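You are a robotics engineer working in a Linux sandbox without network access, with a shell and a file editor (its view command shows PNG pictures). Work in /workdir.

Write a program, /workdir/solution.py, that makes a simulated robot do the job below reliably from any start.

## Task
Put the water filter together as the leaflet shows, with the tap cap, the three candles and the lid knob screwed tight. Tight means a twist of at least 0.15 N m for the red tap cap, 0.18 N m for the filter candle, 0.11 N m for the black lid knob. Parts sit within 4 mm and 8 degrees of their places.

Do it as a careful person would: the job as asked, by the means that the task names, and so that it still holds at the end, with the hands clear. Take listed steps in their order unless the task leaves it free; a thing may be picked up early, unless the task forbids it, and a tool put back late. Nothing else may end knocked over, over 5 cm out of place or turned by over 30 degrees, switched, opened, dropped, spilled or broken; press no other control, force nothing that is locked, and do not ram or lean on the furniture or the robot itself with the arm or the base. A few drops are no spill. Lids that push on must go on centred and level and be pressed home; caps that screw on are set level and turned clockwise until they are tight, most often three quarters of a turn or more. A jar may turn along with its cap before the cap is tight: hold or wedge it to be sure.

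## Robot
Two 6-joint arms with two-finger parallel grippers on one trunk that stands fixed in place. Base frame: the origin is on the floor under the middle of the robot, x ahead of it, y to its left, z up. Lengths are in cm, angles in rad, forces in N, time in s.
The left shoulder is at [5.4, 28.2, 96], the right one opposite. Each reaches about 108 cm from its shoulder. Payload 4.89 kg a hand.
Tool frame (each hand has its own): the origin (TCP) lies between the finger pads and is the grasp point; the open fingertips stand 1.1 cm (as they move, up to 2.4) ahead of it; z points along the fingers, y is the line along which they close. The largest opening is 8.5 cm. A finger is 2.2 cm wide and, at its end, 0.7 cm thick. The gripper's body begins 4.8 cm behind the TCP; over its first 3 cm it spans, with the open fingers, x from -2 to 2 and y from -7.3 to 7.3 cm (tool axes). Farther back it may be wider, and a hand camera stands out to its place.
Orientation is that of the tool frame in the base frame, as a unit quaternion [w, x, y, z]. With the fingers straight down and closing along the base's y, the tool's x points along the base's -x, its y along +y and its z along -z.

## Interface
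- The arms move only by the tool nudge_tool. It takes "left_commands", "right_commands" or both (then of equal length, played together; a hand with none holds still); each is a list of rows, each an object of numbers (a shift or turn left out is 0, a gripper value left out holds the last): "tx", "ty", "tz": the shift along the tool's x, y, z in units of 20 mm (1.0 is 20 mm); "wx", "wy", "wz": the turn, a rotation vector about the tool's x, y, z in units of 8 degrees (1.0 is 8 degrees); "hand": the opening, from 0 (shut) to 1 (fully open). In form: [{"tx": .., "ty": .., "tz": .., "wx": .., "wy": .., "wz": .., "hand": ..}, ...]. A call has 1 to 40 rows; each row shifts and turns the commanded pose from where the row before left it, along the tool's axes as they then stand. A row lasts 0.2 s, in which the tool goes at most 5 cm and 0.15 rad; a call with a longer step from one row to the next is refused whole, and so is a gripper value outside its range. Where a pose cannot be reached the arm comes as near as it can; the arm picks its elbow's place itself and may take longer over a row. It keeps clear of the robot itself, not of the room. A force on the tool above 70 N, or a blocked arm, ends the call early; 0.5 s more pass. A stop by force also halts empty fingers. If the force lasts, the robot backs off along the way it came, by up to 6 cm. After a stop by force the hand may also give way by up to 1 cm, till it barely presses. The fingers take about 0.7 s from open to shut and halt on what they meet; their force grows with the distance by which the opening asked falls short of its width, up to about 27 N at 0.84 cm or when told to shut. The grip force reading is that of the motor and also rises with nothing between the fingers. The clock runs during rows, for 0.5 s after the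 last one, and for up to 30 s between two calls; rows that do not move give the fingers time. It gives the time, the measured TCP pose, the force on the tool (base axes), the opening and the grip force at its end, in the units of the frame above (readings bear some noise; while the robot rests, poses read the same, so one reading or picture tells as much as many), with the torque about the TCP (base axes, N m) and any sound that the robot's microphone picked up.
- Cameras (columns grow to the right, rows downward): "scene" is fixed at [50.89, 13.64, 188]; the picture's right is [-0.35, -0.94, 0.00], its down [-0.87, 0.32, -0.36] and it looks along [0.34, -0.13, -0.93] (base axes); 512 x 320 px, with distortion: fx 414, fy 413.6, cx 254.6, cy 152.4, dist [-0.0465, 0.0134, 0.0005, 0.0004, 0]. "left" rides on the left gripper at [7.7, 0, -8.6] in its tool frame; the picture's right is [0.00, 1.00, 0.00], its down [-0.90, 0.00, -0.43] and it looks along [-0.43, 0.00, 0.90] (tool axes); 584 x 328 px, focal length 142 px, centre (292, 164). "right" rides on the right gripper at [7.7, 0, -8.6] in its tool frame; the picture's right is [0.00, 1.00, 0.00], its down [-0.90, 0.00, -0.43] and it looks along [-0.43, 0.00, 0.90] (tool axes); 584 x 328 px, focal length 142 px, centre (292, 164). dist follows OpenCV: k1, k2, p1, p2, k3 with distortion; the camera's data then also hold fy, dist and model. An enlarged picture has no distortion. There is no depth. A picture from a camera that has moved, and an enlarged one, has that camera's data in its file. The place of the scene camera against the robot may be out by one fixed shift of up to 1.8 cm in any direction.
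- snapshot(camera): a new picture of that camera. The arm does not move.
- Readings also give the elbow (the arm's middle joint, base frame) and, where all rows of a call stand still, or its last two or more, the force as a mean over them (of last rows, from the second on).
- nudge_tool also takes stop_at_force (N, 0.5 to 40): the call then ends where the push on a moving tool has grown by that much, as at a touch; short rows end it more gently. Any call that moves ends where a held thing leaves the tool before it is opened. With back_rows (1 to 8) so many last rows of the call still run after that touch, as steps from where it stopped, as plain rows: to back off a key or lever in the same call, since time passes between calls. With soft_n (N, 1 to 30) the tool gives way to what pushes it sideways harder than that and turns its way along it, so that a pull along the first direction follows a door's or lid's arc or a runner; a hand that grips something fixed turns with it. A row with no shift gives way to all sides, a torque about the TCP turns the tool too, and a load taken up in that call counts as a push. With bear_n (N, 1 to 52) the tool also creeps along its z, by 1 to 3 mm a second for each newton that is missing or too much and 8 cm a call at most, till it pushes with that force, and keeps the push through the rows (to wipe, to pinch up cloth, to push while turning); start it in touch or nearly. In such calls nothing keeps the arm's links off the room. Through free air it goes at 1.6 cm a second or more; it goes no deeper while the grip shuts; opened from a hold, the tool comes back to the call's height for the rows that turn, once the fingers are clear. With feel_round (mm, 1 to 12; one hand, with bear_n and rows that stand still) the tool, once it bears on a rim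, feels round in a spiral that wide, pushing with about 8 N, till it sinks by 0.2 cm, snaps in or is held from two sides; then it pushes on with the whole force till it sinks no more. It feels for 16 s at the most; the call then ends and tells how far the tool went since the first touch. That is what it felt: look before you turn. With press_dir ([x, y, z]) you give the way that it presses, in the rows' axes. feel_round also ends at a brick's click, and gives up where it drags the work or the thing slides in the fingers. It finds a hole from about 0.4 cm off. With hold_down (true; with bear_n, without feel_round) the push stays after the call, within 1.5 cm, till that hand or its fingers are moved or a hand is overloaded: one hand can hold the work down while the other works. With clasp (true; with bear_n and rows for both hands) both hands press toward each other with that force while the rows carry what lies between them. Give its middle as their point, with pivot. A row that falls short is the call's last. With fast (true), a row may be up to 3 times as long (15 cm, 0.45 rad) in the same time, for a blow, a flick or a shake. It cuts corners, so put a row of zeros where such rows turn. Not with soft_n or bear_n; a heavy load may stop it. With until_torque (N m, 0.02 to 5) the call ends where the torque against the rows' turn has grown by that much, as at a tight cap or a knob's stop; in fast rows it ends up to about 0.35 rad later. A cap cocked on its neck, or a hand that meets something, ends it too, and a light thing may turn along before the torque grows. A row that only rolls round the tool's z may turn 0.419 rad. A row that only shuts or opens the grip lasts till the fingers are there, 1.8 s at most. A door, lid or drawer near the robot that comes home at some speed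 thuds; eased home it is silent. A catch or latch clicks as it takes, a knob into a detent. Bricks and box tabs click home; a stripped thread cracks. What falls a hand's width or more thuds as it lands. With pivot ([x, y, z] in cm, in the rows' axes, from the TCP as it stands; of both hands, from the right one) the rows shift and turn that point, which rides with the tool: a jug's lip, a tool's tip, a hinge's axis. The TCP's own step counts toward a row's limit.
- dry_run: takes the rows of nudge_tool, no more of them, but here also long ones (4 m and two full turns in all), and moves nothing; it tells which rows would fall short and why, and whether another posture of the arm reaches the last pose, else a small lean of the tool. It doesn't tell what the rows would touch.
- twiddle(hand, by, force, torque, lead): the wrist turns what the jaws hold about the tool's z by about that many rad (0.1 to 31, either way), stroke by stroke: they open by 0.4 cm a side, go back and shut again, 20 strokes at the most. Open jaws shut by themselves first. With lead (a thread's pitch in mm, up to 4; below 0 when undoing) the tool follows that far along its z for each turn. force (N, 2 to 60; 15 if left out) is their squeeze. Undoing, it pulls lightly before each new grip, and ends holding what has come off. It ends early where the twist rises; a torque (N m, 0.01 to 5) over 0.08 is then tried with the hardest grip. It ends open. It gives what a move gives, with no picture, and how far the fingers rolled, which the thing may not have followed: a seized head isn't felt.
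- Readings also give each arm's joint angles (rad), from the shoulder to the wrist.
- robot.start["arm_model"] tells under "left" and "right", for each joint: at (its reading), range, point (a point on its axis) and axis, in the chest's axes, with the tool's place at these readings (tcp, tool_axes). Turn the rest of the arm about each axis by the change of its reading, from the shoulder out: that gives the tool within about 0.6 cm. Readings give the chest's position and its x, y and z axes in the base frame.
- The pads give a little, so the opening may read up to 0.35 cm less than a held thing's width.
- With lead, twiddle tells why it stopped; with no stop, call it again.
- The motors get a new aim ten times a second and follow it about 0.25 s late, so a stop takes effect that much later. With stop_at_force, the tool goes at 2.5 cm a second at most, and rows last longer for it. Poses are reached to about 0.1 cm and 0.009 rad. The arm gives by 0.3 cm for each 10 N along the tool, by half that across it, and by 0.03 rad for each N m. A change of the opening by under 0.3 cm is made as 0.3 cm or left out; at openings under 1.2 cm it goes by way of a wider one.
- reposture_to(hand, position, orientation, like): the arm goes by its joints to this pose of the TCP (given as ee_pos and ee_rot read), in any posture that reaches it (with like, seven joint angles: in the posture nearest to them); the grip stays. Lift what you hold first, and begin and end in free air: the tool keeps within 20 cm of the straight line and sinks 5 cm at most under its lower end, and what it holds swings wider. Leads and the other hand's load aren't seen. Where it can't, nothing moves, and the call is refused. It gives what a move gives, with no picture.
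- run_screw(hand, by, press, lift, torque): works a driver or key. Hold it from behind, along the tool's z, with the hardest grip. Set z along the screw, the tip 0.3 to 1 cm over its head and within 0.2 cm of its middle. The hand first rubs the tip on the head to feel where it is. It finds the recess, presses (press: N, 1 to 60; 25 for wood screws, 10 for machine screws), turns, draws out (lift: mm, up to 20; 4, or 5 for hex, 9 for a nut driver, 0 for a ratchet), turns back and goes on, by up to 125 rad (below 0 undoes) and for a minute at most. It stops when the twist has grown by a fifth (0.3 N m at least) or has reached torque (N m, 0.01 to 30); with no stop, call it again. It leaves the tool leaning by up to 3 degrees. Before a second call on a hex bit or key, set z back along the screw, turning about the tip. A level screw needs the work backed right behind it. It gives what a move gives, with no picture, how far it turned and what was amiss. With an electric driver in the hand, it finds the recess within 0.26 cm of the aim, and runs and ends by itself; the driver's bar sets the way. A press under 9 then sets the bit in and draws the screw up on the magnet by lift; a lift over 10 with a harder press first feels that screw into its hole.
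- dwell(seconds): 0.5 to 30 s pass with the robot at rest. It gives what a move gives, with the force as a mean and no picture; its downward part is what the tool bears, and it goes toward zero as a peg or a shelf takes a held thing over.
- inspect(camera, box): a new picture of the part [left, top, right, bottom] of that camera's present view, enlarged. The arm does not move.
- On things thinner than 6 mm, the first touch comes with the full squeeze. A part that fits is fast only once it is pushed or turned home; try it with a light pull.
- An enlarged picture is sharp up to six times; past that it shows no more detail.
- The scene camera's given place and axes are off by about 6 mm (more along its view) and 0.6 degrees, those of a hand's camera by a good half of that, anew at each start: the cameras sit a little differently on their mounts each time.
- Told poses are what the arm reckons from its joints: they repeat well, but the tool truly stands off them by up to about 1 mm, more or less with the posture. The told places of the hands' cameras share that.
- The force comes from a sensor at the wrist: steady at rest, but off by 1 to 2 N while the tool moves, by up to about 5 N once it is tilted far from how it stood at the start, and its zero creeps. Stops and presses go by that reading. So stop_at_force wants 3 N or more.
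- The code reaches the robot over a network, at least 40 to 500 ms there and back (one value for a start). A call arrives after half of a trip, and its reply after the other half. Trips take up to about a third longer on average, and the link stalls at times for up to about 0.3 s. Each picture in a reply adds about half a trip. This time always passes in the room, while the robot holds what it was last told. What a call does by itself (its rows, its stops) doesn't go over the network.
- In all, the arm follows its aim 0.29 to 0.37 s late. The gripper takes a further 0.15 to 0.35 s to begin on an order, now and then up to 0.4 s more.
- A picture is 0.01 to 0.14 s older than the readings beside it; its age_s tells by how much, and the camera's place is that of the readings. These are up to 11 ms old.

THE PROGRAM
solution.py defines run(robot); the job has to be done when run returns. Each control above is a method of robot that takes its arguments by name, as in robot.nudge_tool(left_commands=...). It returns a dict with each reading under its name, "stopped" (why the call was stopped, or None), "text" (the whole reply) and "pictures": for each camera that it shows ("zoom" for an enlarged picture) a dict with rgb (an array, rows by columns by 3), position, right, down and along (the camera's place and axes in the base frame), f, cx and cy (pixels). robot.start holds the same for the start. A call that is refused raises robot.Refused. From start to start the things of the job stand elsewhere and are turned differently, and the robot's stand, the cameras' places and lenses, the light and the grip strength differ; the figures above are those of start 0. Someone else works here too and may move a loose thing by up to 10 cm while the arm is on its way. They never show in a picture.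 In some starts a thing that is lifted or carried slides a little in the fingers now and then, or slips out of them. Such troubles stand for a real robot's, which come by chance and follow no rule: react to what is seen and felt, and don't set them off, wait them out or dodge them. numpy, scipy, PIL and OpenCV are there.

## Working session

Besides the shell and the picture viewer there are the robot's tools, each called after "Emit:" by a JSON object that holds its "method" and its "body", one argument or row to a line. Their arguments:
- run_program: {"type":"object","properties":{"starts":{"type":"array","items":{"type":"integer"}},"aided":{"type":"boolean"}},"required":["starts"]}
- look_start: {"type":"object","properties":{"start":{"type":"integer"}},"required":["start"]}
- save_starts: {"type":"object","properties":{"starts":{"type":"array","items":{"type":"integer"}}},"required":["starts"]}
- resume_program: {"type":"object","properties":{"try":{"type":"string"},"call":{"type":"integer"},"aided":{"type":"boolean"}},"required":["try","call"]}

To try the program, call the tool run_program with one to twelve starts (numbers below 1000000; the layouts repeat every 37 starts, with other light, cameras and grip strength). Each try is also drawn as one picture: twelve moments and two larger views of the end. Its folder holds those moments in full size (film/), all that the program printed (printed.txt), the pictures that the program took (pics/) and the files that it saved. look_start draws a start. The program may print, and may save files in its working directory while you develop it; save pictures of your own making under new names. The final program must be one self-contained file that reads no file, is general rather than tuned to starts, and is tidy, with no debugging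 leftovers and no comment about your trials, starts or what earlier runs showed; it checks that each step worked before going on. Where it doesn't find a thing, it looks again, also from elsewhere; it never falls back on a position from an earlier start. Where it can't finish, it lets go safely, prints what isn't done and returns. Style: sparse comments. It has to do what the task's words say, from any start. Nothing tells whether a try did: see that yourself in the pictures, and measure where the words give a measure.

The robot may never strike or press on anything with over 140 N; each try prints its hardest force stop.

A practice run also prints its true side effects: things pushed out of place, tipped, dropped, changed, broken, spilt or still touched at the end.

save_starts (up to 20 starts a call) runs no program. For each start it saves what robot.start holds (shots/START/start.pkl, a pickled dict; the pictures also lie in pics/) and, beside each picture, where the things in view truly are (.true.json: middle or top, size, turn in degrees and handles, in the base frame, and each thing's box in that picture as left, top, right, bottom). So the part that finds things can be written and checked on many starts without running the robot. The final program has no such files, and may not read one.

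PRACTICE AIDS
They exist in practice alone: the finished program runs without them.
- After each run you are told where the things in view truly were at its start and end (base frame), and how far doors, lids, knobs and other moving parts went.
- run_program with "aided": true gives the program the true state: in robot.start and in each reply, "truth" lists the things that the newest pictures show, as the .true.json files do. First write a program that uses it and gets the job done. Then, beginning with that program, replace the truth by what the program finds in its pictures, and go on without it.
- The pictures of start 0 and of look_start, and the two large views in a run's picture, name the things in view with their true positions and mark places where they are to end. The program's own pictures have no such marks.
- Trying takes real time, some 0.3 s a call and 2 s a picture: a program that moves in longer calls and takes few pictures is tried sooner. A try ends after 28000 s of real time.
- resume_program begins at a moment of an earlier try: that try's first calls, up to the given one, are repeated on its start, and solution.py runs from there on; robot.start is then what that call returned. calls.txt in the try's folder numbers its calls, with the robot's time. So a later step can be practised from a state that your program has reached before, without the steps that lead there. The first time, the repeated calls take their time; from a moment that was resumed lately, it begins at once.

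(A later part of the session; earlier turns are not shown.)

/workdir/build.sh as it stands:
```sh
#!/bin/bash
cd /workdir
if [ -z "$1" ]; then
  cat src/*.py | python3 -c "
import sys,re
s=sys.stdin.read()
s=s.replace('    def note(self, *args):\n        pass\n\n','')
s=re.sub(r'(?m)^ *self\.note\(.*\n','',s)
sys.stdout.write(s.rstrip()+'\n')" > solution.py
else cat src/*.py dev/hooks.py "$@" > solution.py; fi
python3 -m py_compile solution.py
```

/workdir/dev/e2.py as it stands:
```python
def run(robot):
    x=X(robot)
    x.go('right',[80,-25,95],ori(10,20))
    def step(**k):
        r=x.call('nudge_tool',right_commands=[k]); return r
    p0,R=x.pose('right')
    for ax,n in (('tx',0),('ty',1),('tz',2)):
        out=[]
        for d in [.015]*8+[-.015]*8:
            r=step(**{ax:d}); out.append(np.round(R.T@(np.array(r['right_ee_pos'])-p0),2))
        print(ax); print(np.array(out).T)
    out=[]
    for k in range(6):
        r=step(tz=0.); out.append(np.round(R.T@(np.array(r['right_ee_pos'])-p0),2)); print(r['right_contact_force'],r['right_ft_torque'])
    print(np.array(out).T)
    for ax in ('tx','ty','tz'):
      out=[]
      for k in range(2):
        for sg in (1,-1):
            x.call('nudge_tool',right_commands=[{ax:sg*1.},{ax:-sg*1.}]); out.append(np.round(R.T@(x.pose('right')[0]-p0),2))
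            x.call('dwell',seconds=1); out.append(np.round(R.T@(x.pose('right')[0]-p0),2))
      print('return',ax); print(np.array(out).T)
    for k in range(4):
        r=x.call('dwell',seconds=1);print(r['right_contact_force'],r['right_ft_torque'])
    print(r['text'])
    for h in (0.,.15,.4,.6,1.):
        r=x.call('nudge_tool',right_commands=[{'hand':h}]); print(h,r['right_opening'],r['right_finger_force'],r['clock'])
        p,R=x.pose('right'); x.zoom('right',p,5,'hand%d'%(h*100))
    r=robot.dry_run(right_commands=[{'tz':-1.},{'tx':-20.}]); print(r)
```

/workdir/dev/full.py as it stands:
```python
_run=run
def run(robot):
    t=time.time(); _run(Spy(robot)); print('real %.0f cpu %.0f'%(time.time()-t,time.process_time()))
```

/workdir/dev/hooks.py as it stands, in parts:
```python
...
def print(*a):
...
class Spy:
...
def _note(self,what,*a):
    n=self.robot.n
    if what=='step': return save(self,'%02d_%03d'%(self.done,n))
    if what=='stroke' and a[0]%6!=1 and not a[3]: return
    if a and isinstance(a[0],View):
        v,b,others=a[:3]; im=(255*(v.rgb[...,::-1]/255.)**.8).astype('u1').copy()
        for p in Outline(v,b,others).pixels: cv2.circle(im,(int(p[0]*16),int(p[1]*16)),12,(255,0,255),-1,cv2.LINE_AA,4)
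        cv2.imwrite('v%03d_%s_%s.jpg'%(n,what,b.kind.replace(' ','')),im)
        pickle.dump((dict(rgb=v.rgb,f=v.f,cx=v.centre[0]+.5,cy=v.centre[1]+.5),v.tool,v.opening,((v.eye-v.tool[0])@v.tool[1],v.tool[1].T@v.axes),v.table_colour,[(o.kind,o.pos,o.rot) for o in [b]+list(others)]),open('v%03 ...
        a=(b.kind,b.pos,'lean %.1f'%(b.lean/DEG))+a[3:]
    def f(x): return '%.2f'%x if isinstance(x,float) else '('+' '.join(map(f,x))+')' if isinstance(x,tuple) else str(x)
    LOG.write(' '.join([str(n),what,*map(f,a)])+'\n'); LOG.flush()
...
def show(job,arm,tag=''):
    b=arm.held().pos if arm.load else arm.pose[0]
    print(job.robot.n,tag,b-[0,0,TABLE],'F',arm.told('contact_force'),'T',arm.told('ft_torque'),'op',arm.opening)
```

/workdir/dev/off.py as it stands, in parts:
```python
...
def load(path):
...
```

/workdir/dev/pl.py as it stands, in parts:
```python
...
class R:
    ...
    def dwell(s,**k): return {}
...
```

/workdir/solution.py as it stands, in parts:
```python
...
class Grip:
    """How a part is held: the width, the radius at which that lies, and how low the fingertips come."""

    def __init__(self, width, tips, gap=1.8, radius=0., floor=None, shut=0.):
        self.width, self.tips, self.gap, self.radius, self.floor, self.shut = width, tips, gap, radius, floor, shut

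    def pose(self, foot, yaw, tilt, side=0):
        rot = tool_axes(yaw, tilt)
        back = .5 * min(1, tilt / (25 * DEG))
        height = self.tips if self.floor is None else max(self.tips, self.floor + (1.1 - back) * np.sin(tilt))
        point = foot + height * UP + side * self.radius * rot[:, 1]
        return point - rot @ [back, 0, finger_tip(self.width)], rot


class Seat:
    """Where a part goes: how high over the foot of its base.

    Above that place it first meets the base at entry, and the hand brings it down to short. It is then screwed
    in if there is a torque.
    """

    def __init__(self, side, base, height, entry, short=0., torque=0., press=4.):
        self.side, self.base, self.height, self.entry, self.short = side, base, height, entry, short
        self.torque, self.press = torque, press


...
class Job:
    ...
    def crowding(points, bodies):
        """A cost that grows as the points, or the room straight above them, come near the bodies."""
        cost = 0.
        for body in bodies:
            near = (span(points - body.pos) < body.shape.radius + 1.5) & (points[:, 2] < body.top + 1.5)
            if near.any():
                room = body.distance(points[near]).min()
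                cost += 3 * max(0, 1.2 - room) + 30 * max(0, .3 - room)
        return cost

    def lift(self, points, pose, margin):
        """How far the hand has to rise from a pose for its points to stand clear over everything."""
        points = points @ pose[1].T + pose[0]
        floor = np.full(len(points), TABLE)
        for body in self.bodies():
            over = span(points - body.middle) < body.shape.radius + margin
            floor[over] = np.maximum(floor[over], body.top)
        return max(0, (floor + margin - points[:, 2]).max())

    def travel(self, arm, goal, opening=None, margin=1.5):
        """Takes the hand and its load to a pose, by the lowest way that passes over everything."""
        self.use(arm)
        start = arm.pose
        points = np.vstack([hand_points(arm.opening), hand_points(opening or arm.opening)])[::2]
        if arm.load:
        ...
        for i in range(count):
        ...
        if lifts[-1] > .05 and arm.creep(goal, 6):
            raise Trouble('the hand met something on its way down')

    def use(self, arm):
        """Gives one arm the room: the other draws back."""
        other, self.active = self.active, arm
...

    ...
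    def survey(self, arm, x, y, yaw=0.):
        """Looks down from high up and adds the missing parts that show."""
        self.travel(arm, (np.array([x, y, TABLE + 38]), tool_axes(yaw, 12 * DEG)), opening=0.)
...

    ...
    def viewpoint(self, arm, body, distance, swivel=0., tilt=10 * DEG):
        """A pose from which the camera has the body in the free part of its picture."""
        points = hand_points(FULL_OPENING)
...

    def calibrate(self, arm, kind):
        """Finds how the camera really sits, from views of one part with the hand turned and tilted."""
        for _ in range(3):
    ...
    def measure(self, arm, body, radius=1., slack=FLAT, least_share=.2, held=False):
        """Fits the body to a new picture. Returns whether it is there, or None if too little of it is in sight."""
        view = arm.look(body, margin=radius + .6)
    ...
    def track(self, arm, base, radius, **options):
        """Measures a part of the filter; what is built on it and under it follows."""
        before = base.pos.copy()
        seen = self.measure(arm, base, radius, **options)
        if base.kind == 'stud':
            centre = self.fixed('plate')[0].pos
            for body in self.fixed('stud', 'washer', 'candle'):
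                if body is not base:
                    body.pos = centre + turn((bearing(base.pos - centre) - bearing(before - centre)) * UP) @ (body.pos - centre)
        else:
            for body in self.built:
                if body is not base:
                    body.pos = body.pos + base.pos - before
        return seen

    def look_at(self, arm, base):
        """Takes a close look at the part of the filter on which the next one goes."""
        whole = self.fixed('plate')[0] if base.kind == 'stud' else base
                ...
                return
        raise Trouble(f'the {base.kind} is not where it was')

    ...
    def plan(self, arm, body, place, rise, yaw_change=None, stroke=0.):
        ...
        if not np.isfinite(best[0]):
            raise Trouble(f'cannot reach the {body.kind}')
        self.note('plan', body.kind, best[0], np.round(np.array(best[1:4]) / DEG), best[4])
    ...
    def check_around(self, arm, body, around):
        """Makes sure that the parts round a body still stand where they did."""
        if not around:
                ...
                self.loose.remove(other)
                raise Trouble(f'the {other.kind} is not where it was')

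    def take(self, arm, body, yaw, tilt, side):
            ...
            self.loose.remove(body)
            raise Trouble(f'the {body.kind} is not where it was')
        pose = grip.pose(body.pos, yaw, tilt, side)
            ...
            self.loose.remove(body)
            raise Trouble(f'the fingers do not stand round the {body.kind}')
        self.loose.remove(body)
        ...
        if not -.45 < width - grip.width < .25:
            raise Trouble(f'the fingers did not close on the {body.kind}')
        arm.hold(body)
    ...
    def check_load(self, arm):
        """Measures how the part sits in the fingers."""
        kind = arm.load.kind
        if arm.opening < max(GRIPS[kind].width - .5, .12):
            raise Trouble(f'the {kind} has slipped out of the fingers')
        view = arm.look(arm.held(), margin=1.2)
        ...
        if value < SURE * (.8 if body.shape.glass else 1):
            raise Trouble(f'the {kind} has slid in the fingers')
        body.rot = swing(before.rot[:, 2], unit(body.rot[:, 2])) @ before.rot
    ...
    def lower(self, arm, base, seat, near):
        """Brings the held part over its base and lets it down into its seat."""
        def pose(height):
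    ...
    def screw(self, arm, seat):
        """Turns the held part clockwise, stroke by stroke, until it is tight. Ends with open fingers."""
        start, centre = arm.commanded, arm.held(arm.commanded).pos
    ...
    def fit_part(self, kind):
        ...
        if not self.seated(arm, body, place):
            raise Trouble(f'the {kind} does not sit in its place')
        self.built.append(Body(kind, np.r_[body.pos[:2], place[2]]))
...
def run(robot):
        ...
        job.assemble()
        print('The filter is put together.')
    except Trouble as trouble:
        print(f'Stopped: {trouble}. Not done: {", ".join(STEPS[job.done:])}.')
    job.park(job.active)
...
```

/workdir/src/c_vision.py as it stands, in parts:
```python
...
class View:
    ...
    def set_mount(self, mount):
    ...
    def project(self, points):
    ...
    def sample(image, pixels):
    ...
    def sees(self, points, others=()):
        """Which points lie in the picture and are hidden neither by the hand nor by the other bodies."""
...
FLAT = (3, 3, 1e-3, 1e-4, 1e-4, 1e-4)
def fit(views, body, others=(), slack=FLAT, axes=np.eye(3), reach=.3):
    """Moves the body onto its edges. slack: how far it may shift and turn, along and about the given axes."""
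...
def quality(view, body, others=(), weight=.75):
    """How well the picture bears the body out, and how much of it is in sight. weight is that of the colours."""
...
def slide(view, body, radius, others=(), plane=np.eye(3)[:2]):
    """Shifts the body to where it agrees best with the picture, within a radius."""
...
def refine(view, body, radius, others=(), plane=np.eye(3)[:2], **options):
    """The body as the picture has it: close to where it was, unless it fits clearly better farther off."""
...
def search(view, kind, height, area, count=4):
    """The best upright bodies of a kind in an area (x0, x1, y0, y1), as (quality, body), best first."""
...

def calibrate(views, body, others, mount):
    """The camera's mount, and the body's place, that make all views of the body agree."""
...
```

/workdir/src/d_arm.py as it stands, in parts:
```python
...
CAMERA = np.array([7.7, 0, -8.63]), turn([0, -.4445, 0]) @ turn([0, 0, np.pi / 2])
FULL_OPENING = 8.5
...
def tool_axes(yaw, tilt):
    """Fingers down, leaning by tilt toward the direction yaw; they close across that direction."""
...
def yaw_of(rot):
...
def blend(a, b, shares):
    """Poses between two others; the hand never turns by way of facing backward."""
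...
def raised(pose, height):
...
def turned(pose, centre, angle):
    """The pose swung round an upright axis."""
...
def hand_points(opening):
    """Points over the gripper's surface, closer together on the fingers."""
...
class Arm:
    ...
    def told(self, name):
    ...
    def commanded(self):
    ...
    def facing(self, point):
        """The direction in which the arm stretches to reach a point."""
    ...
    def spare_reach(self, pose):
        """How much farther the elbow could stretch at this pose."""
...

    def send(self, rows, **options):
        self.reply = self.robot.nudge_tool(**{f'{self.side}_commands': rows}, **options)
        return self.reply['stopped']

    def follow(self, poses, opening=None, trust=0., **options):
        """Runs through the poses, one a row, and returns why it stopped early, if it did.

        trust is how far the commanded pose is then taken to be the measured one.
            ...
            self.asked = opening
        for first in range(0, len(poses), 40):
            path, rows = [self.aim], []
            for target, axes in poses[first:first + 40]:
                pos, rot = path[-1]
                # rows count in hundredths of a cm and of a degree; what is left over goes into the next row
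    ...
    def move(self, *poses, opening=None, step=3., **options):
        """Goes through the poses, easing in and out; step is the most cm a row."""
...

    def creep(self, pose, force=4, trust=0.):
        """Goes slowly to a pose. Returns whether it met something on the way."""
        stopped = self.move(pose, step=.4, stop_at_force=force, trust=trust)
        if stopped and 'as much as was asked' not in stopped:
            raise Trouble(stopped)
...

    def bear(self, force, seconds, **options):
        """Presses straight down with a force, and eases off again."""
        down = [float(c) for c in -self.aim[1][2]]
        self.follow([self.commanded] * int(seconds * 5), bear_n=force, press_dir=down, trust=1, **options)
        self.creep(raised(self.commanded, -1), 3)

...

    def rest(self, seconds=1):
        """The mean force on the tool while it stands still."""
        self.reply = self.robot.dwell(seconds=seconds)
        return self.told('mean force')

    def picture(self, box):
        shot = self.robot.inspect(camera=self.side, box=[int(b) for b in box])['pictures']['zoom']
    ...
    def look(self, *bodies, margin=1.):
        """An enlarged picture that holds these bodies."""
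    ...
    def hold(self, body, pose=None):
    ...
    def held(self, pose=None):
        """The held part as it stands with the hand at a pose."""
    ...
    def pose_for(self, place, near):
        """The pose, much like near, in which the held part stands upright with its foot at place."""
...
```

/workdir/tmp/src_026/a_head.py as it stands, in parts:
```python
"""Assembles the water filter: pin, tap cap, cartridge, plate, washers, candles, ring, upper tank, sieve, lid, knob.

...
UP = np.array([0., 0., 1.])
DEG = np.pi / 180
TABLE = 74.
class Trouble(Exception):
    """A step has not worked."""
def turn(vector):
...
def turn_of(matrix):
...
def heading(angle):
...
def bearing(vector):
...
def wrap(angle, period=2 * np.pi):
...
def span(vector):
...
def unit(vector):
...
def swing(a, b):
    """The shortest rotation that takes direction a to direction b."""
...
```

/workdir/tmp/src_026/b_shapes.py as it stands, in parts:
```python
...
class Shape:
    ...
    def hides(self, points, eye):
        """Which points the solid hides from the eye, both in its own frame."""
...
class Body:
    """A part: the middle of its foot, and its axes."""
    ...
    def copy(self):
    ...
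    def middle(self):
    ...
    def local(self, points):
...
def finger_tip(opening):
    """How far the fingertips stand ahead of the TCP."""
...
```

```bash
cd /workdir && cp -r src tmp/src_030 && python3 - <<'E'
import re
p='src/d_arm.py'; s=open(p).read()
s=s.replace('''    def send(self, rows, **options):
        self.reply = self.robot.nudge_tool(**{f'{self.side}_commands': rows}, **options)
        return self.reply['stopped']
''','''    def send(self, rows, **options):
        try:
            self.reply = self.robot.nudge_tool(**{f'{self.side}_commands': rows}, **options)
        except self.robot.Refused as refusal:
            raise Trouble(refusal)
        return self.reply['stopped']
''')
s=s.replace('''        for first in range(0, len(poses), 40):
            path, rows = [self.aim], []
            for target, axes in poses[first:first + 40]:
''','''        steps = []
        for a, b in zip([self.commanded] + poses, poses):
            count = 1 + int(max(np.linalg.norm(b[0] - a[0]) / 4.5, np.linalg.norm(turn_of(a[1].T @ b[1])) / .147))
            steps += blend(a, b, np.arange(1, count + 1) / count)
        for first in range(0, len(steps), 40):
            path, rows = [self.aim], []
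            for target, axes in steps[first:first + 40]:
''')
s=s.replace('''    def creep(self, pose, force=4, trust=0.):
        """Goes slowly to a pose. Returns whether it met something on the way."""
        stopped = self.move(pose, step=.4, stop_at_force=force, trust=trust)
''','''    def creep(self, pose, force=4, trust=0., step=.4):
        """Goes slowly to a pose. Returns whether it met something on the way."""
        stopped = self.move(pose, step=step, stop_at_force=force, trust=trust)
''')
s=s.replace('''    def bear(self, force, seconds, **options):
        """Presses straight down with a force, and eases off again."""
        down = [float(c) for c in -self.aim[1][2]]
        self.follow([self.commanded] * int(seconds * 5), bear_n=force, press_dir=down, trust=1, **options)
''','''    def bear(self, force, seconds):
        """Presses straight down with a force, and eases off again."""
        down = [float(c) for c in -self.aim[1][2]]
        self.follow([self.commanded] * int(seconds * 5), bear_n=force, press_dir=down, trust=1)
''')
s=s.replace('''    def rest(self, seconds=1):
        """The mean force on the tool while it stands still."""
        self.reply = self.robot.dwell(seconds=seconds)
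        return self.told('mean force')

''','')
open(p,'w').write(s)
E
cat >> dev/hooks.py <<'E'
def _rest(self, seconds=1):
    self.reply = self.robot.dwell(seconds=seconds); return self.told('mean force')
Arm.rest=_rest
E
cat > src/e_job.py <<'E'
# ---------------------------------------------------------------- the job

class Grip:
    """How a part is held: the width, the radius at which that lies, and how low the fingertips come."""

    def __init__(self, width, tips, gap=1.8, radius=0., floor=None, shut=0., tilt_cost=3):
        self.width, self.tips, self.gap, self.radius, self.floor, self.shut = width, tips, gap, radius, floor, shut
        self.tilt_cost = tilt_cost

    def pose(self, body, yaw, tilt, side=0):
        rot, lean = tool_axes(yaw, tilt), swing(UP, body.rot[:, 2])
        back = .5 * min(1, tilt / (25 * DEG))
        floor = TABLE + .08 - body.pos[2] if self.floor is None else self.floor
        height = max(self.tips, floor + (1.1 - back) * np.sin(tilt))
        point = height * UP + side * self.radius * rot[:, 1] - rot @ [back, 0, finger_tip(self.width)]
        return body.pos + lean @ point, lean @ rot


class Seat:
    """Where a part goes: how high over the foot of its base.

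    Above that place it first meets the base at entry. The hand brings it down to short, or at least to caught,
    from where it finds its own way. It is then screwed in if there is a torque.
    """

    def __init__(self, side, base, height, entry, short=0., caught=.25, torque=0., press=4.):
        self.side, self.base, self.height, self.entry, self.short, self.caught = side, base, height, entry, short, caught
        self.torque, self.press = torque, press

    def place(self, base, above=0.):
        return base.pos + (self.height + above) * UP


GRIPS = {
    'pin': Grip(1.2, 2.1),
    'cap': Grip(3.1, 1.0),
    'cartridge': Grip(4.5, 4.4),
    'plate': Grip(.5, 1.5, gap=1.2, radius=6.84, floor=1.45),
    'washer': Grip(3.0, -.05, gap=1.4, shut=2.4, tilt_cost=9),
    'candle': Grip(3.6, 4.2),
    'ring': Grip(.73, .4, radius=7.53, floor=.3),
    'upper tank': Grip(.3, 7.3, radius=7.35),
    'sieve': Grip(1.6, .5, floor=.48),
    'lid': Grip(2.6, 1.7, floor=1.7),
    'knob': Grip(3.2, .5, floor=.3),
}
SEATS = {
    'pin': Seat('right', 'tap', .5, 2.4, short=.6, caught=2),
    'cap': Seat('right', 'tap', 1.38, 2.5, short=.78, caught=1.4, torque=.15),
    'cartridge': Seat('right', 'tank', 3.4, 1.1, short=.7, caught=.95),
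    'plate': Seat('left', 'tank', 11.7, .8),
    'washer': Seat('left', 'stud', 0, 2, short=1.5, caught=1.92),
    'candle': Seat('right', 'stud', .5, 1.5, short=.8, caught=1.2, torque=.18),
    'ring': Seat('left', 'plate', 1.3, 1.8, short=1.45, caught=1.7),
    'upper tank': Seat('right', 'plate', 2.18, .92),
    'sieve': Seat('right', 'upper tank', 8.6, 1.4),
    'lid': Seat('left', 'sieve', 1.08, .7),
    'knob': Seat('right', 'lid', 2.8, 1.4, short=.5, caught=1, torque=.11, press=12),
}
STEPS = [kind for kind in SEATS for _ in range(3 if SEATS[kind].base == 'stud' else 1)]
LEAST_QUALITY = {'tank': .42, 'plate': .7, 'sieve': .5, 'ring': .5, 'upper tank': .3, 'lid': .45, 'cartridge': .5, 'cap': .4,
                 'pin': .3, 'candle': .38, 'knob': .42, 'washer': .42}
CARRIERS = {'stud': 'plate', 'tap': 'tank'}
RACK_HEIGHT = 1.3
TAP_RADIUS, TAP_FOOT = 11.92, 4.1
STUD_RADIUS, PLATE_FLOOR = 4.0, 1.3
STROKE, THREAD = 90 * DEG, 4 * 360 * DEG
SOFTNESS = .055
SURE = .38
ATTEMPTS = 5


class Job:
    def __init__(self, robot):
        self.robot = robot
        self.left, self.right = Arm(robot, 'left'), Arm(robot, 'right')
        self.active = None
        self.loose, self.built = [], []
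        self.rack = 0.
        self.origin = self.let_go = None
        self.done = self.failures = 0

    # ---- the room

    def bodies(self, *without):
        return [b for b in self.built + self.loose if b not in without]

    def part(self, kind):
        parts = [b for b in self.loose if b.kind == kind]
        if not parts:
            raise Trouble(f'cannot find the {kind}')
        return min(parts, key=lambda b: b.pos[0])

    def fixed(self, *kinds):
        return [b for b in self.built if b.kind in kinds]

    def forget(self, body):
        self.loose = [b for b in self.loose if b is not body]

    @staticmethod
    def crowding(points, bodies):
        """A cost that grows as the points, or the room straight above them, come near the bodies."""
        cost = 0.
        for body in bodies:
            near = (span(points - body.pos) < body.shape.radius + 1.5) & (points[:, 2] < body.top + 1.5)
            if near.any():
                room = body.distance(points[near]).min()
                cost += 3 * max(0, 1.2 - room) + 30 * max(0, .3 - room)
        return cost

    def lift(self, points, pose, margin):
        """How far the hand has to rise from a pose for its points to stand clear over everything."""
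        points = points @ pose[1].T + pose[0]
        floor = np.full(len(points), TABLE)
        for body in self.bodies():
            over = span(points - body.middle) < body.shape.radius + margin
            floor[over] = np.maximum(floor[over], body.top)
        return max(0, (floor + margin - points[:, 2]).max())

    def travel(self, arm, goal, opening=None, margin=1.5):
        """Takes the hand and its load to a pose, by the lowest way that passes over everything."""
        self.use(arm)
        start = arm.pose
        points = np.vstack([hand_points(arm.opening), hand_points(opening or arm.opening)])[::2]
        if arm.load:
            rims = [heading(a) * r + z * UP for a in np.arange(24) * np.pi / 12 for z in (0, arm.load.shape.height)
                    for r in (arm.load.shape.radius, arm.load.shape.radius / 2)]
            points = np.vstack([points, arm.load.world(np.array(rims))])
        count = int(span(goal[0] - start[0]) / 1.5 + abs(yaw_of(goal[1]) - yaw_of(start[1])) / .12) + 3
        poses = blend(start, goal, np.linspace(0, 1, count))
        lifts = np.array([self.lift(points, pose, margin) for pose in poses])
        for i in range(count):
            for j in range(i + 2, count):
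                lifts[i:j + 1] = np.maximum(lifts[i:j + 1], np.linspace(lifts[i], lifts[j], j + 1 - i))
        path = [raised(pose, lift) for pose, lift in zip(poses, lifts)]
        step = 2.2 if arm.load else 3.5
        stopped = lifts[0] > .5 and arm.move(path[0], step=step)
        stopped = stopped or arm.move(*path[1:], opening=opening, step=step, trust=.25)
        if stopped:
            raise Trouble(stopped)
        if lifts[-1] > .05 and arm.creep(goal, 6):
            raise Trouble('the hand met something on its way down')

    def use(self, arm):
        """Gives one arm the room: the other draws back."""
        other, self.active = self.active, arm
        if other is not None and other is not arm:
            self.park(other)
            self.active = arm

    def park(self, arm):
        self.active = arm
        self.travel(arm, (np.array([52, .85 * arm.shoulder[1], TABLE + 34]), tool_axes(0, 0)))

    # ---- finding

    def missing(self):
        have = [b.kind for b in self.bodies()]
        return [kind for kind in LEAST_QUALITY if have.count(kind) < max(STEPS.count(kind), 1)]

    def survey(self, arm, x, y, yaw=0.):
        """Looks down from high up and adds the missing parts that show."""
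        self.travel(arm, (np.array([x, y, TABLE + 38]), tool_axes(yaw, 12 * DEG)), opening=0.)
        if arm.table_colour is None:
            view = arm.picture([142, 0, 442, 168])
            spots = np.stack(np.meshgrid(np.arange(-8, 20), np.arange(-25, 15) * np.sign(y), 0), -1).reshape(-1, 3)
            spots = spots + [x, y, TABLE]
            arm.table_colour = np.median(view.sample(view.tones, view.project(spots[view.sees(spots)])[None])[0], 0)
        views = arm.picture([142, 0, 442, 168]), arm.picture([188, 75, 396, 192])
        area = (x - 22, x + 44, y - 38, y + 34)
        for kind in self.missing():
            height = TABLE + RACK_HEIGHT * (kind == 'washer')
            found = [(value, body, view) for view in views for value, body in search(view, kind, height, area, 6)]
            for value, body, view in sorted(found, key=lambda f: -f[0]):
                others = self.bodies()
                apart = all(span(body.pos - b.pos) > body.shape.radius + b.shape.radius - 1 for b in others if b.kind != 'tap')
                if kind in self.missing() and value > LEAST_QUALITY[kind] and apart and quality(view, body, others)[1] > .4:
                    self.note('found', kind, body.pos, value)
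                    self.loose.append(body)
                    arm.found[body] = view

    def find_all(self, first):
        stands = [(72, -24, 0), (74, 24, 0), (82, -40, .5), (84, 38, -.3), (78, -8, -.5), (78, 8, .5)]
        if first is self.left:
            stands[:2] = stands[1::-1]
        for x, y, yaw in stands:
            if self.missing():
                self.survey(self.left if y > 0 else self.right, x, y, yaw)

    def viewpoint(self, arm, body, distance, swivel=0., tilt=10 * DEG):
        """A pose from which the camera has the body in the free part of its picture."""
        points = hand_points(FULL_OPENING)
        screens = self.bodies(body) if body in self.loose else []
        for share in (1, .8, .6, .3, 0):
            for lean in [tilt, *np.arange(0, 46, 5) * DEG]:
                rot = tool_axes(arm.facing(body.pos) + share * swivel, lean)
                pose = body.middle - distance * rot @ [-np.sin(.2), 0, np.cos(.2)] - rot @ CAMERA[0], rot
                pose = raised(pose, max(body.top + 6 - pose[0][2], self.lift(points, pose, 3)))
                eye = pose[0] + rot @ CAMERA[0]
                if arm.spare_reach(pose) > 1.5 and not any(
                        b.shape.hides(b.local(body.middle[None]), b.local(eye))[0] for b in screens if not b.shape.glass):
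                    return pose
        return pose

    def visit(self, arm, body, *where):
        self.travel(arm, self.viewpoint(arm, body, *where), opening=FULL_OPENING)

    def calibrate(self, arm, kind):
        """Finds how the camera really sits, from views of one part with the hand turned and tilted."""
        self.find_all(arm)
        body, views = self.part(kind), []
        for distance, swivel, tilt in ((24, -1.1, 10), (21, 0, 35), (24, 1.1, 10), (21, 0, 0)):
            self.visit(arm, body, distance, swivel, tilt * DEG)
            views.append(arm.look(body, margin=2))
        guess = body.copy()
        mount = calibrate(views, guess, self.bodies(body), CAMERA)
        values = [quality(view, guess, self.bodies(body), .3)[0] for view in views]
        self.note('calibrate', kind, mount[0] - CAMERA[0], guess.pos, np.array(values))
        if min(values) < .6 - .04 * self.failures:
            self.forget(body)
            raise Trouble(f'the views of the {kind} do not agree')
        arm.mount, arm.shift = mount, (TABLE - guess.pos[2]) * UP
        arm.offset, body.pos = arm.offset + arm.shift, guess.pos + arm.shift
        for other in self.loose:
            if other in arm.found and other is not body:
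                arm.found[other].set_mount(mount)
                fit([arm.found[other]], slide(arm.found[other], other, 1.2))
                self.note('again', other.kind, other.pos)

    def measure(self, arm, body, radius=1., slack=FLAT, least_share=.2, held=False):
        """Fits the body to a new picture. Returns whether it is there, or None if too little of it is in sight."""
        view = arm.look(body, margin=radius + .6)
        others = self.bodies(body) + ([arm.held(view.tool)] if arm.load and not held else [])
        guess, value, share = refine(view, body, radius, others, slack=slack)
        self.note('measure', view, guess, others, value, share, guess.pos - body.pos)
        if share < least_share:
            return None
        if value > SURE * (.8 if body.shape.glass else 1):
            body.pos, body.rot = guess.pos, guess.rot
            return True
        return False

    def track(self, arm, base, radius, **options):
        """Measures a part of the filter; what is built on it and under it follows."""
        guess = base.copy()
        self.built.remove(base)
        seen = self.measure(arm, guess, radius, **options)
        self.built.append(base)
        if base.kind == 'stud':
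            centre = self.fixed('plate')[0].pos
            spin = turn((bearing(guess.pos - centre) - bearing(base.pos - centre)) * UP)
            for body in self.fixed('stud', 'washer', 'candle'):
                body.pos = centre + spin @ (body.pos - centre)
            base.pos = guess.pos
        else:
            self.shift_filter(guess.pos - base.pos)
        return seen

    def shift_filter(self, shift):
        for body in self.built:
            body.pos = body.pos + shift

    @staticmethod
    def align(view, carrier, bodies, reach):
        """Swings the bodies round their carrier to where they agree best with the picture."""
        def swung(angle):
            return [Body(b.kind, carrier.pos + turn(angle * UP) @ (b.pos - carrier.pos)) for b in bodies]

        def agreement(group):
            return sum(np.prod(quality(view, b, [carrier] + [o for o in group if o is not b])) for b in group)

        for body, best in zip(bodies, max(map(swung, np.arange(-reach, reach, 1.5 * DEG)), key=agreement)):
            body.pos = best.pos
        return bodies

    def find_studs(self, arm, plate):
        studs = [Body('stud', plate.pos + STUD_RADIUS * heading(k * 120 * DEG) + PLATE_FLOOR * UP) for k in range(3)]
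        return self.align(arm.look(plate), plate, studs, 60 * DEG)

    def find_filter(self, arm):
        """Looks for the filter from high up: where it stands, and how its tap and its studs are turned."""
        top = max(self.fixed('tank', 'plate', 'upper tank', 'sieve', 'lid'), key=lambda b: b.top)
        self.visit(arm, top, 32, .5 * (-1) ** self.failures * min(self.failures, 1))
        x, y, z = top.pos
        found = search(arm.look(top, margin=11), top.kind, z, (x - 12, x + 12, y - 12, y + 12))
        self.note('filter', top.kind, top.pos, [(round(v, 2), b.pos) for v, b in found])
        if not found or found[0][0] < .6 * LEAST_QUALITY[top.kind]:
            raise Trouble('cannot find the filter')
        shift = found[0][1].pos - top.pos
        self.shift_filter(shift)
        if span(shift) > 2:
            self.visit(arm, top, 32)
        if top.kind in CARRIERS.values():
            self.track(arm, top, .8)
            view = arm.look(self.fixed('tank')[0], top, margin=6)
            self.align(view, self.fixed('tank')[0], self.fixed('tap', 'pin', 'cap'), 80 * DEG)
            self.align(view, top, self.fixed('stud', 'washer', 'candle'), 60 * DEG)

    def look_at(self, arm, base):
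        """Takes a close look at the part of the filter on which the next one goes."""
        whole = self.fixed('plate')[0] if base.kind == 'stud' else base
        for swivel in (0, .7, -.7):
            self.visit(arm, whole, {'tap': 17, 'tank': 27, 'upper tank': 25}.get(whole.kind, 21), swivel)
            if self.track(arm, whole, 1.2) and (base is whole or self.track(arm, base, .8) is not False):
                return
            self.find_filter(arm)
        raise Trouble(f'cannot make out the {base.kind}')

    def note(self, *args):
        pass

    # ---- taking

    def plan(self, arm, body, base, yaw_change=None):
        """The hand's turn and tilt for taking the body and for setting it on its base: (yaw, yaw there, tilt, side)."""
        grip, seat = GRIPS[body.kind], SEATS[body.kind]
        others = self.bodies(body)
        goal = Body(body.kind, seat.place(base, 0 if seat.torque else seat.short + .4))
        rise = {'cartridge': 11, 'ring': 8.5, 'upper tank': 8.5}.get(body.kind, seat.entry + 3)
        opened, shut = hand_points(grip.width + grip.gap), hand_points(grip.width + .9)
        turns, strokes = np.arange(-120, 121, 10) * DEG, round(STROKE / (10 * DEG)) if seat.torque else 0
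        liking = .7 * (-1) ** self.failures * (self.failures > 1)

        def cost(part, yaw, tilt, side, points, lift):
            pose = grip.pose(part, yaw, tilt, side)
            spare = min(arm.spare_reach(pose), arm.spare_reach(raised(pose, lift)))
            if spare < .7:
                return np.inf
            world = points @ pose[1].T + pose[0]
            beyond = (world[:, 0] - .3 * (world[:, 2] - TABLE)).max() - max(100, part.pos[0] + part.shape.radius + 2)
            low = world[points[:, 2] < -4, 2].min() - TABLE
            return (self.crowding(world, others) + .3 * max(0, 3 - spare) + max(0, beyond) + 3 * max(0, 2.5 - low)
                    + .3 * (yaw - arm.facing(part.pos) - liking) ** 2)

        best = (np.inf,)
        on_rack = body.kind == 'washer' and abs(body.pos[2] - TABLE - RACK_HEIGHT) < .5
        yaws, there = [self.rack] if on_rack else arm.facing(body.pos) + turns, arm.facing(goal.pos) + turns
        for tilt in np.arange(0, 51, 5) * DEG:
            if grip.tilt_cost * tilt > best[0]:
                break
            for side in (-1, 1) if grip.radius else (0,):
                takes = [cost(body, yaw, tilt, side, opened, 4) + grip.tilt_cost * tilt for yaw in yaws]
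                if yaw_change is not None:
                    for take, yaw in zip(takes, yaws):
                        best = min(best, (take + cost(goal, yaw + yaw_change, tilt, side, shut, rise), yaw, yaw + yaw_change, tilt, side))
                    continue
                puts = np.array([cost(goal, yaw, tilt, side, shut, 0) for yaw in there])
                over = np.array([arm.spare_reach(raised(grip.pose(goal, yaw, tilt, side), rise)) < .7 for yaw in there])
                puts = [puts[k - strokes:k + 1].mean() + puts[k - strokes:k + 1].max() if k >= strokes and not over[k] else np.inf
                        for k in range(len(puts))]
                best = min(best, (min(takes) + min(puts) / 2, yaws[np.argmin(takes)], there[np.argmin(puts)], tilt, side))
        if not np.isfinite(best[0]):
            raise Trouble(f'cannot reach the {body.kind}')
        self.note('plan', body.kind, best[0], np.round(np.array(best[1:4]) / DEG), best[4])
        return best[1:]

    def check_around(self, arm, body, around):
        """Makes sure that the parts round a body still stand where they did."""
        view = arm.look(body, margin=12)
        for other in around:
            _, value, share = refine(view, other, .6, self.bodies(other))
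            self.note('around', other.kind, value, share)
            if share > .7 and value < .25:
                self.forget(other)
                raise Trouble(f'the {other.kind} is not where it was')

    def take(self, arm, body, yaw, tilt, side):
        """Closes the fingers on the body."""
        grip = GRIPS[body.kind]
        around = [b for b in self.loose if span(b.pos - body.pos) < 14 + b.shape.radius + body.shape.radius and b is not body]
        rise = body.shape.height - grip.tips + 2.5
        high = max([rise] + [b.top + 1.5 - body.pos[2] - grip.tips for b in around])
        self.travel(arm, raised(grip.pose(body, yaw, tilt, side), high), opening=grip.width + grip.gap)
        if around and self.failures < 2:
            self.check_around(arm, body, around)
        self.forget(body)
        if not self.measure(arm, body, 1.):
            raise Trouble(f'the {body.kind} is not where it was')
        pose = grip.pose(body, yaw, tilt, side)
        if high > rise + .5 and arm.creep(raised(pose, rise), 5):
            raise Trouble('the hand met something on its way down')
        arm.move(raised(pose, rise - 1), trust=.5)
        if arm.creep(pose) or not self.measure(arm, body, .4):
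            raise Trouble(f'the fingers do not stand round the {body.kind}')
        width = arm.grip(grip.shut)
        self.note('width', width, arm.told('finger_force'))
        if not -.45 < width - grip.width < .25:
            raise Trouble(f'the fingers did not close on the {body.kind}')
        arm.hold(body)
        arm.load.pos[1] = -side * grip.radius
        self.origin = body.pos.copy(), pose[1]

    @staticmethod
    def holds(arm):
        grip = GRIPS[arm.load.kind]
        return max(grip.width - .5, grip.shut + .12) < arm.opening < grip.width + .5

    def check_load(self, arm):
        """Measures how the part sits in the fingers."""
        kind = arm.load.kind
        if not self.holds(arm):
            raise Trouble(f'the {kind} has slipped out of the fingers')
        view = arm.look(arm.held(), margin=1.2)
        before, axes = arm.held(view.tool), view.tool[1]
        others = self.bodies()
        big = before.shape.radius > 5
        squash = axes @ np.diag([1, arm.opening / 3.2 if kind == 'washer' else 1, 1]) @ axes.T
        body, value, share = refine(view, Body(kind, before.pos, squash @ before.rot), .8, others, axes.T[[0, 2]],
                                    slack=(.4, .3 if big else .03, .4, .1 if big else .01, .1, 1e-4), axes=axes,
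                                    reach=.6 if big else .2)
        self.note('load', view, body, others, value, share, (body.pos - before.pos) @ axes)
        if value < SURE * (.8 if body.shape.glass else 1):
            raise Trouble(f'the {kind} has slid in the fingers')
        body.rot = swing(before.rot[:, 2], unit(body.rot[:, 2])) @ before.rot
        sight = unit(before.middle - view.eye)
        if not big and np.linalg.norm(np.cross(body.pos - before.pos, sight)) < .12:
            body.pos -= sight * ((body.pos - before.pos) @ sight)
        arm.hold(body, view.tool)

    # ---- placing

    def lower(self, arm, base, near):
        """Brings the held part over its base and lets it down into its seat."""
        kind, seat = arm.load.kind, SEATS[arm.load.kind]

        def pose(height, aside=0.):
            return arm.pose_for(seat.place(base, height) + aside * heading(yaw_of(near)), near)

        hover = seat.entry + (3 if kind == 'candle' else 2)
        around = [b.top - seat.place(base)[2] + 1.5 for b in self.fixed('candle') if arm.load.shape.radius > 5]
        self.travel(arm, pose(max([hover] + around)))
        for aside in (0, .12, -.12, 0):
            self.check_load(arm)
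            if arm.creep(pose(hover), 5):
                continue
            if all(self.track(arm, b, .5, least_share=.35) is False for b in [base] + self.fixed(CARRIERS.get(base.kind))):
                raise Trouble(f'the {base.kind} is not where it was')
            if not (arm.creep(pose(seat.entry + 1, aside), trust=1) or arm.creep(pose(seat.entry + .3, aside), trust=1)):
                self.note('over', arm.held().pos - seat.place(base))
                for force in (3,) if kind == 'washer' else (4, 6):
                    arm.creep(pose(seat.short - .5, aside), force, step=.15)
                    height = (arm.held().pos - seat.place(base))[2]
                    self.note('down', force, arm.held().pos - seat.place(base))
                    if height < seat.short + .25:
                        break
                if height < seat.caught:
                    return
            arm.move(raised(arm.commanded, hover), step=1)
        raise Trouble(f'the {kind} does not go into its seat')

    def screw(self, arm, base):
        """Turns the held part clockwise, stroke by stroke, until it is tight. Ends with open fingers."""
        kind, seat = arm.load.kind, SEATS[arm.load.kind]
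        rot, foot, width = arm.commanded[1], arm.held(arm.commanded).pos, arm.opening
        left = THREAD * np.clip((foot - seat.place(base))[2] / seat.short + .1, 0, 1)
        self.origin, slow = None, False

        def pose(angle, depth=0.):
            return raised(turned((foot - rot @ arm.load.pos, rot), foot, -angle), -depth)

        def sunk(angle):
            return seat.short * np.clip(angle, 0, max(left, 0)) / THREAD

        for count in range(int(2 * THREAD / STROKE)):
            overdue = left < -3 * STROKE
            give = SOFTNESS * seat.press * (1.5 if slow or overdue or count == 0 else 1)
            step = 2 if slow else 8.15 if left > 1.2 * STROKE else 5
            angles = np.arange(0, STROKE + 1e-6, step * DEG)[:37]
            stopped = arm.follow([arm.commanded, pose(0, give / 2)] + [pose(a, sunk(a) + give) for a in angles], 0.,
                                 until_torque=seat.torque * (1.2 if overdue else 1.5))
            angle = yaw_of(rot) - yaw_of(arm.pose[1])
            self.note('stroke', count, angle / DEG, arm.told('contact_force'), bool(stopped), arm.told('ft_torque')[2], self.robot.t)
            if stopped and 'torque' not in stopped:
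                raise Trouble(stopped)
            if arm.opening < width - .4:
                raise Trouble(f'the fingers have lost the {kind}')
            if stopped and slow and angle < 25 * DEG:
                arm.grip(width + .9)
                return
            foot = foot - sunk(angle) * UP
            left, slow = left - angle, bool(stopped)
            back = np.linspace(angle, 0, int(max(angle, 0) / (8.3 * DEG)) + 2)
            arm.follow([arm.commanded] + [pose(a) for a in back[1:]], width + .9)
            if count == 0 or count % 3 == 1:
                body = Body(kind, arm.held().pos)
                if self.measure(arm, body, .4, (.5, .5, .5) + FLAT[3:], held=True):
                    foot = foot + body.pos - arm.held().pos
                    arm.follow([pose(0)])
        raise Trouble(f'the {kind} does not get tight')

    def press(self, arm, point, force):
        """Presses straight down on a point with the shut fingers."""
        rot = arm.commanded[1]
        pose = point - rot[:, 2] * finger_tip(0), rot
        self.travel(arm, raised(pose, 2), opening=0.)
        if arm.creep(raised(pose, -1)):
            arm.bear(force, 3)
        arm.move(raised(pose, 4), step=1.5, trust=1)

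    # ---- checking

    @staticmethod
    def play(body):
        """How a part that has been let go may shift and lean."""
        lean = .1 if body.shape.radius > 2 else 1e-4
        return .2, .2, 1, lean, lean, 1e-4

    def sits(self, body, base):
        miss = body.pos - SEATS[body.kind].place(base)
        self.note('seated', body.kind, miss, body.lean / DEG)
        return abs(miss[2]) < .25 and span(miss) < 1.5 and body.lean < 4 * DEG

    def seen_seated(self, arm, body, base):
        return self.measure(arm, body, .3, self.play(body)) and self.sits(body, base)

    def on_seat(self, arm, kind, base):
        """The part, if it has been left on or in its seat."""
        seat, others = SEATS[kind], self.bodies()
        if self.let_go is None or span(self.let_go - base.pos) > 8:
            return None
        guesses = [Body(kind, seat.place(base, height)) for height in np.arange(0, seat.entry + .3, .4)]
        self.visit(arm, guesses[0], 22, 0, 25 * DEG)
        view = arm.look(guesses[0], guesses[-1], margin=2)
        guesses = [refine(view, guess, 1, others, slack=self.play(guess))[0] for guess in guesses]
        body = max(guesses, key=lambda guess: quality(view, guess, others)[0])
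        self.note('onseat', view, body, others, *quality(view, body, others), body.pos - seat.place(base))
        return body if quality(view, body, others)[0] > .8 * LEAST_QUALITY[kind] else None

    # ---- the steps

    def base_for(self, kind):
        bases = self.fixed(SEATS[kind].base)
        free = [b for b in bases if all(span(b.pos - other.pos) > 2 for other in self.fixed(kind))]
        return max(free, key=lambda b: b.pos[0])

    def put_in(self, arm, body, base, on_thread=False):
        """Takes the body to its seat, screws it in if need be, and lets go. Returns the body as it should then stand."""
        seat, yaw_change = SEATS[body.kind], None
        if body.kind == 'plate':
            self.visit(arm, body, 20)
            self.measure(arm, body)
            away = base.pos - self.fixed('tap')[0].pos
            yaw_change = wrap(bearing(away) - bearing(self.find_studs(arm, body)[0].pos - body.pos), 120 * DEG)
        yaw, there, tilt, side = self.plan(arm, body, base, yaw_change)
        self.take(arm, body, there if on_thread else yaw, tilt, side)
        if not on_thread:
            arm.move(raised(arm.commanded, 1.5), step=.6)
            self.check_load(arm)
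            self.lower(arm, base, tool_axes(there, tilt))
        if seat.torque:
            self.screw(arm, base)
        else:
            arm.grip(arm.opening + .9)
        self.let_go, arm.load = arm.held().pos, None
        arm.move(raised(arm.commanded, 4), step=1.5, trust=1)
        return Body(body.kind, np.r_[self.let_go[:2], seat.place(base)[2]])

    def fit_part(self, kind):
        seat, base = SEATS[kind], self.base_for(kind)
        arm = getattr(self, seat.side)
        body = self.on_seat(arm, kind, base)
        if body is None:
            self.let_go = None
            self.find_all(arm)
            self.look_at(arm, base)
            body = self.put_in(arm, self.part(kind), base)
        elif seat.torque or not (kind == 'cartridge' or self.sits(body, base)):
            body = self.put_in(arm, body, base, on_thread=bool(seat.torque))
        for force in (20, 35, 50) if kind == 'cartridge' else (0,):
            if force:
                self.press(arm, body.pos + (body.shape.height + .3) * UP, force)
            if self.seen_seated(arm, body, base):
                self.built.append(Body(kind, seat.place(base)))
                self.let_go = None
                return
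        raise Trouble(f'the {kind} does not sit in its place')

    def note_studs(self):
        plate = self.fixed('plate')[0]
        self.look_at(self.left, plate)
        self.built += self.find_studs(self.left, plate)

    def take_stock(self):
        self.find_all(self.right)
        washers = sorted((b.pos for b in self.loose if b.kind == 'washer'), key=lambda p: p[0])
        if len(washers) < 2:
            raise Trouble('cannot find the washers')
        self.rack = bearing(washers[-1] - washers[0])
        tank = self.part('tank')
        self.forget(tank)
        self.built = [tank, Body('tap', tank.pos + [-TAP_RADIUS, 0, TAP_FOOT])]

    def recover(self, arm):
        """Puts back what the hand still holds, and draws it clear."""
        if arm.load:
            self.let_go = arm.held().pos
            if self.origin and self.holds(arm):
                foot, rot = self.origin
                try:
                    self.travel(arm, arm.pose_for(foot + 3 * UP, rot))
                    arm.creep(arm.pose_for(foot - 1.5 * UP, rot), 3, step=.2)
                except Trouble as trouble:
                    print(f'While putting the {arm.load.kind} back: {trouble}.')
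                self.let_go = arm.held().pos
        if arm.told('finger_force') > 3:
            arm.grip(min(arm.opening + 1.2, FULL_OPENING))
        arm.load = None
        arm.move(raised(arm.commanded, 5), step=1.5, trust=1)

    def persist(self, step, *arguments):
        """Does a step; where it goes wrong, tidies up and tries again."""
        for self.failures in range(ATTEMPTS):
            try:
                return step(*arguments)
            except Trouble as trouble:
                print(f'Setback: {trouble}.')
                self.recover(self.active)
                if self.failures == ATTEMPTS - 1:
                    raise

    def prepare(self):
        self.persist(self.park, self.left)
        self.persist(self.find_all, self.right)
        self.persist(self.calibrate, self.left, 'plate')
        self.persist(self.calibrate, self.right, 'sieve')
        self.persist(self.take_stock)
        self.persist(self.find_filter, self.right)

    def assemble(self):
        for kind in STEPS[self.done:]:
            self.note('step', kind)
            self.persist(self.fit_part, kind)
            self.done += 1
            if kind == 'plate':
                self.persist(self.note_studs)


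def run(robot):
    job = Job(robot)
    try:
        job.prepare()
        job.assemble()
        print('The filter is put together.')
    except Trouble as trouble:
        print(f'Stopped: {trouble}. Not done: {", ".join(STEPS[job.done:])}.')
    try:
        job.persist(job.park, job.active)
    except Trouble as trouble:
        print(f'The hand could not draw back: {trouble}.')
E
./build.sh dev/full.py && echo ok
```

```text
ok
```

```bash
cd /workdir && python3 - <<'E'
p='src/e_job.py'; s=open(p).read()
s=s.replace('''        guess = base.copy()
        self.built.remove(base)
        seen = self.measure(arm, guess, radius, **options)
        self.built.append(base)
        if base.kind == 'stud':
            centre = self.fixed('plate')[0].pos
            spin = turn((bearing(guess.pos - centre) - bearing(base.pos - centre)) * UP)
            for body in self.fixed('stud', 'washer', 'candle'):
                body.pos = centre + spin @ (body.pos - centre)
            base.pos = guess.pos
        else:
            self.shift_filter(guess.pos - base.pos)
        return seen
''','''        before = base.pos
        seen = self.measure(arm, base, radius, **options)
        after, base.pos = base.pos, before
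        if base.kind == 'stud':
            centre = self.fixed('plate')[0].pos
            spin = turn((bearing(after - centre) - bearing(before - centre)) * UP)
            for body in self.fixed('stud', 'washer', 'candle'):
                body.pos = centre + spin @ (body.pos - centre)
            base.pos = after
        else:
            self.shift_filter(after - before)
        return seen
''')
s=s.replace("0, 2, short=1.5, caught=1.92)","0, 2, short=1.2, caught=1.92)")
open(p,'w').write(s)
p='dev/hooks.py'; s=open(p).read()
s=s.replace("    if what=='stroke' and a[0]%6!=1 and not a[3]: return\n","")
open(p,'w').write(s)
E
cat > dev/quick.py <<'E'
def _screw(self,arm,base):
    seat=SEATS[arm.load.kind]; self.origin=None
    start,centre,width=arm.commanded,arm.held(arm.commanded).pos,arm.opening
    arm.follow([start]+[raised(turned(start,centre,-a*DEG),-SOFTNESS*seat.press*1.5*min(1,.5+a)) for a in np.arange(0,90,8.)],0.,until_torque=.25)
    arm.grip(width+.9)
    arm.move(raised(turned(start,centre,0),0))
Job.screw=_screw
_put=Job.put_in
def _put_in(self,arm,body,base,on_thread=False):
    b=_put(self,arm,body,base,on_thread); s=SEATS[b.kind]
    if s.torque: b.pos[2]+=s.short*15/16
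    return b
Job.put_in=_put_in
_sits=Job.sits
def _s(self,body,base):
    s=SEATS[body.kind]; b=body.copy()
    if s.torque: b.pos[2]-=s.short*15/16
    return _sits(self,b,base)
Job.sits=_s
_run=run
def run(robot):
    t=time.time(); _run(Spy(robot)); print('real %.0f cpu %.0f'%(time.time()-t,time.process_time()))
E
./build.sh dev/full.py
```

```text
(no output)
```

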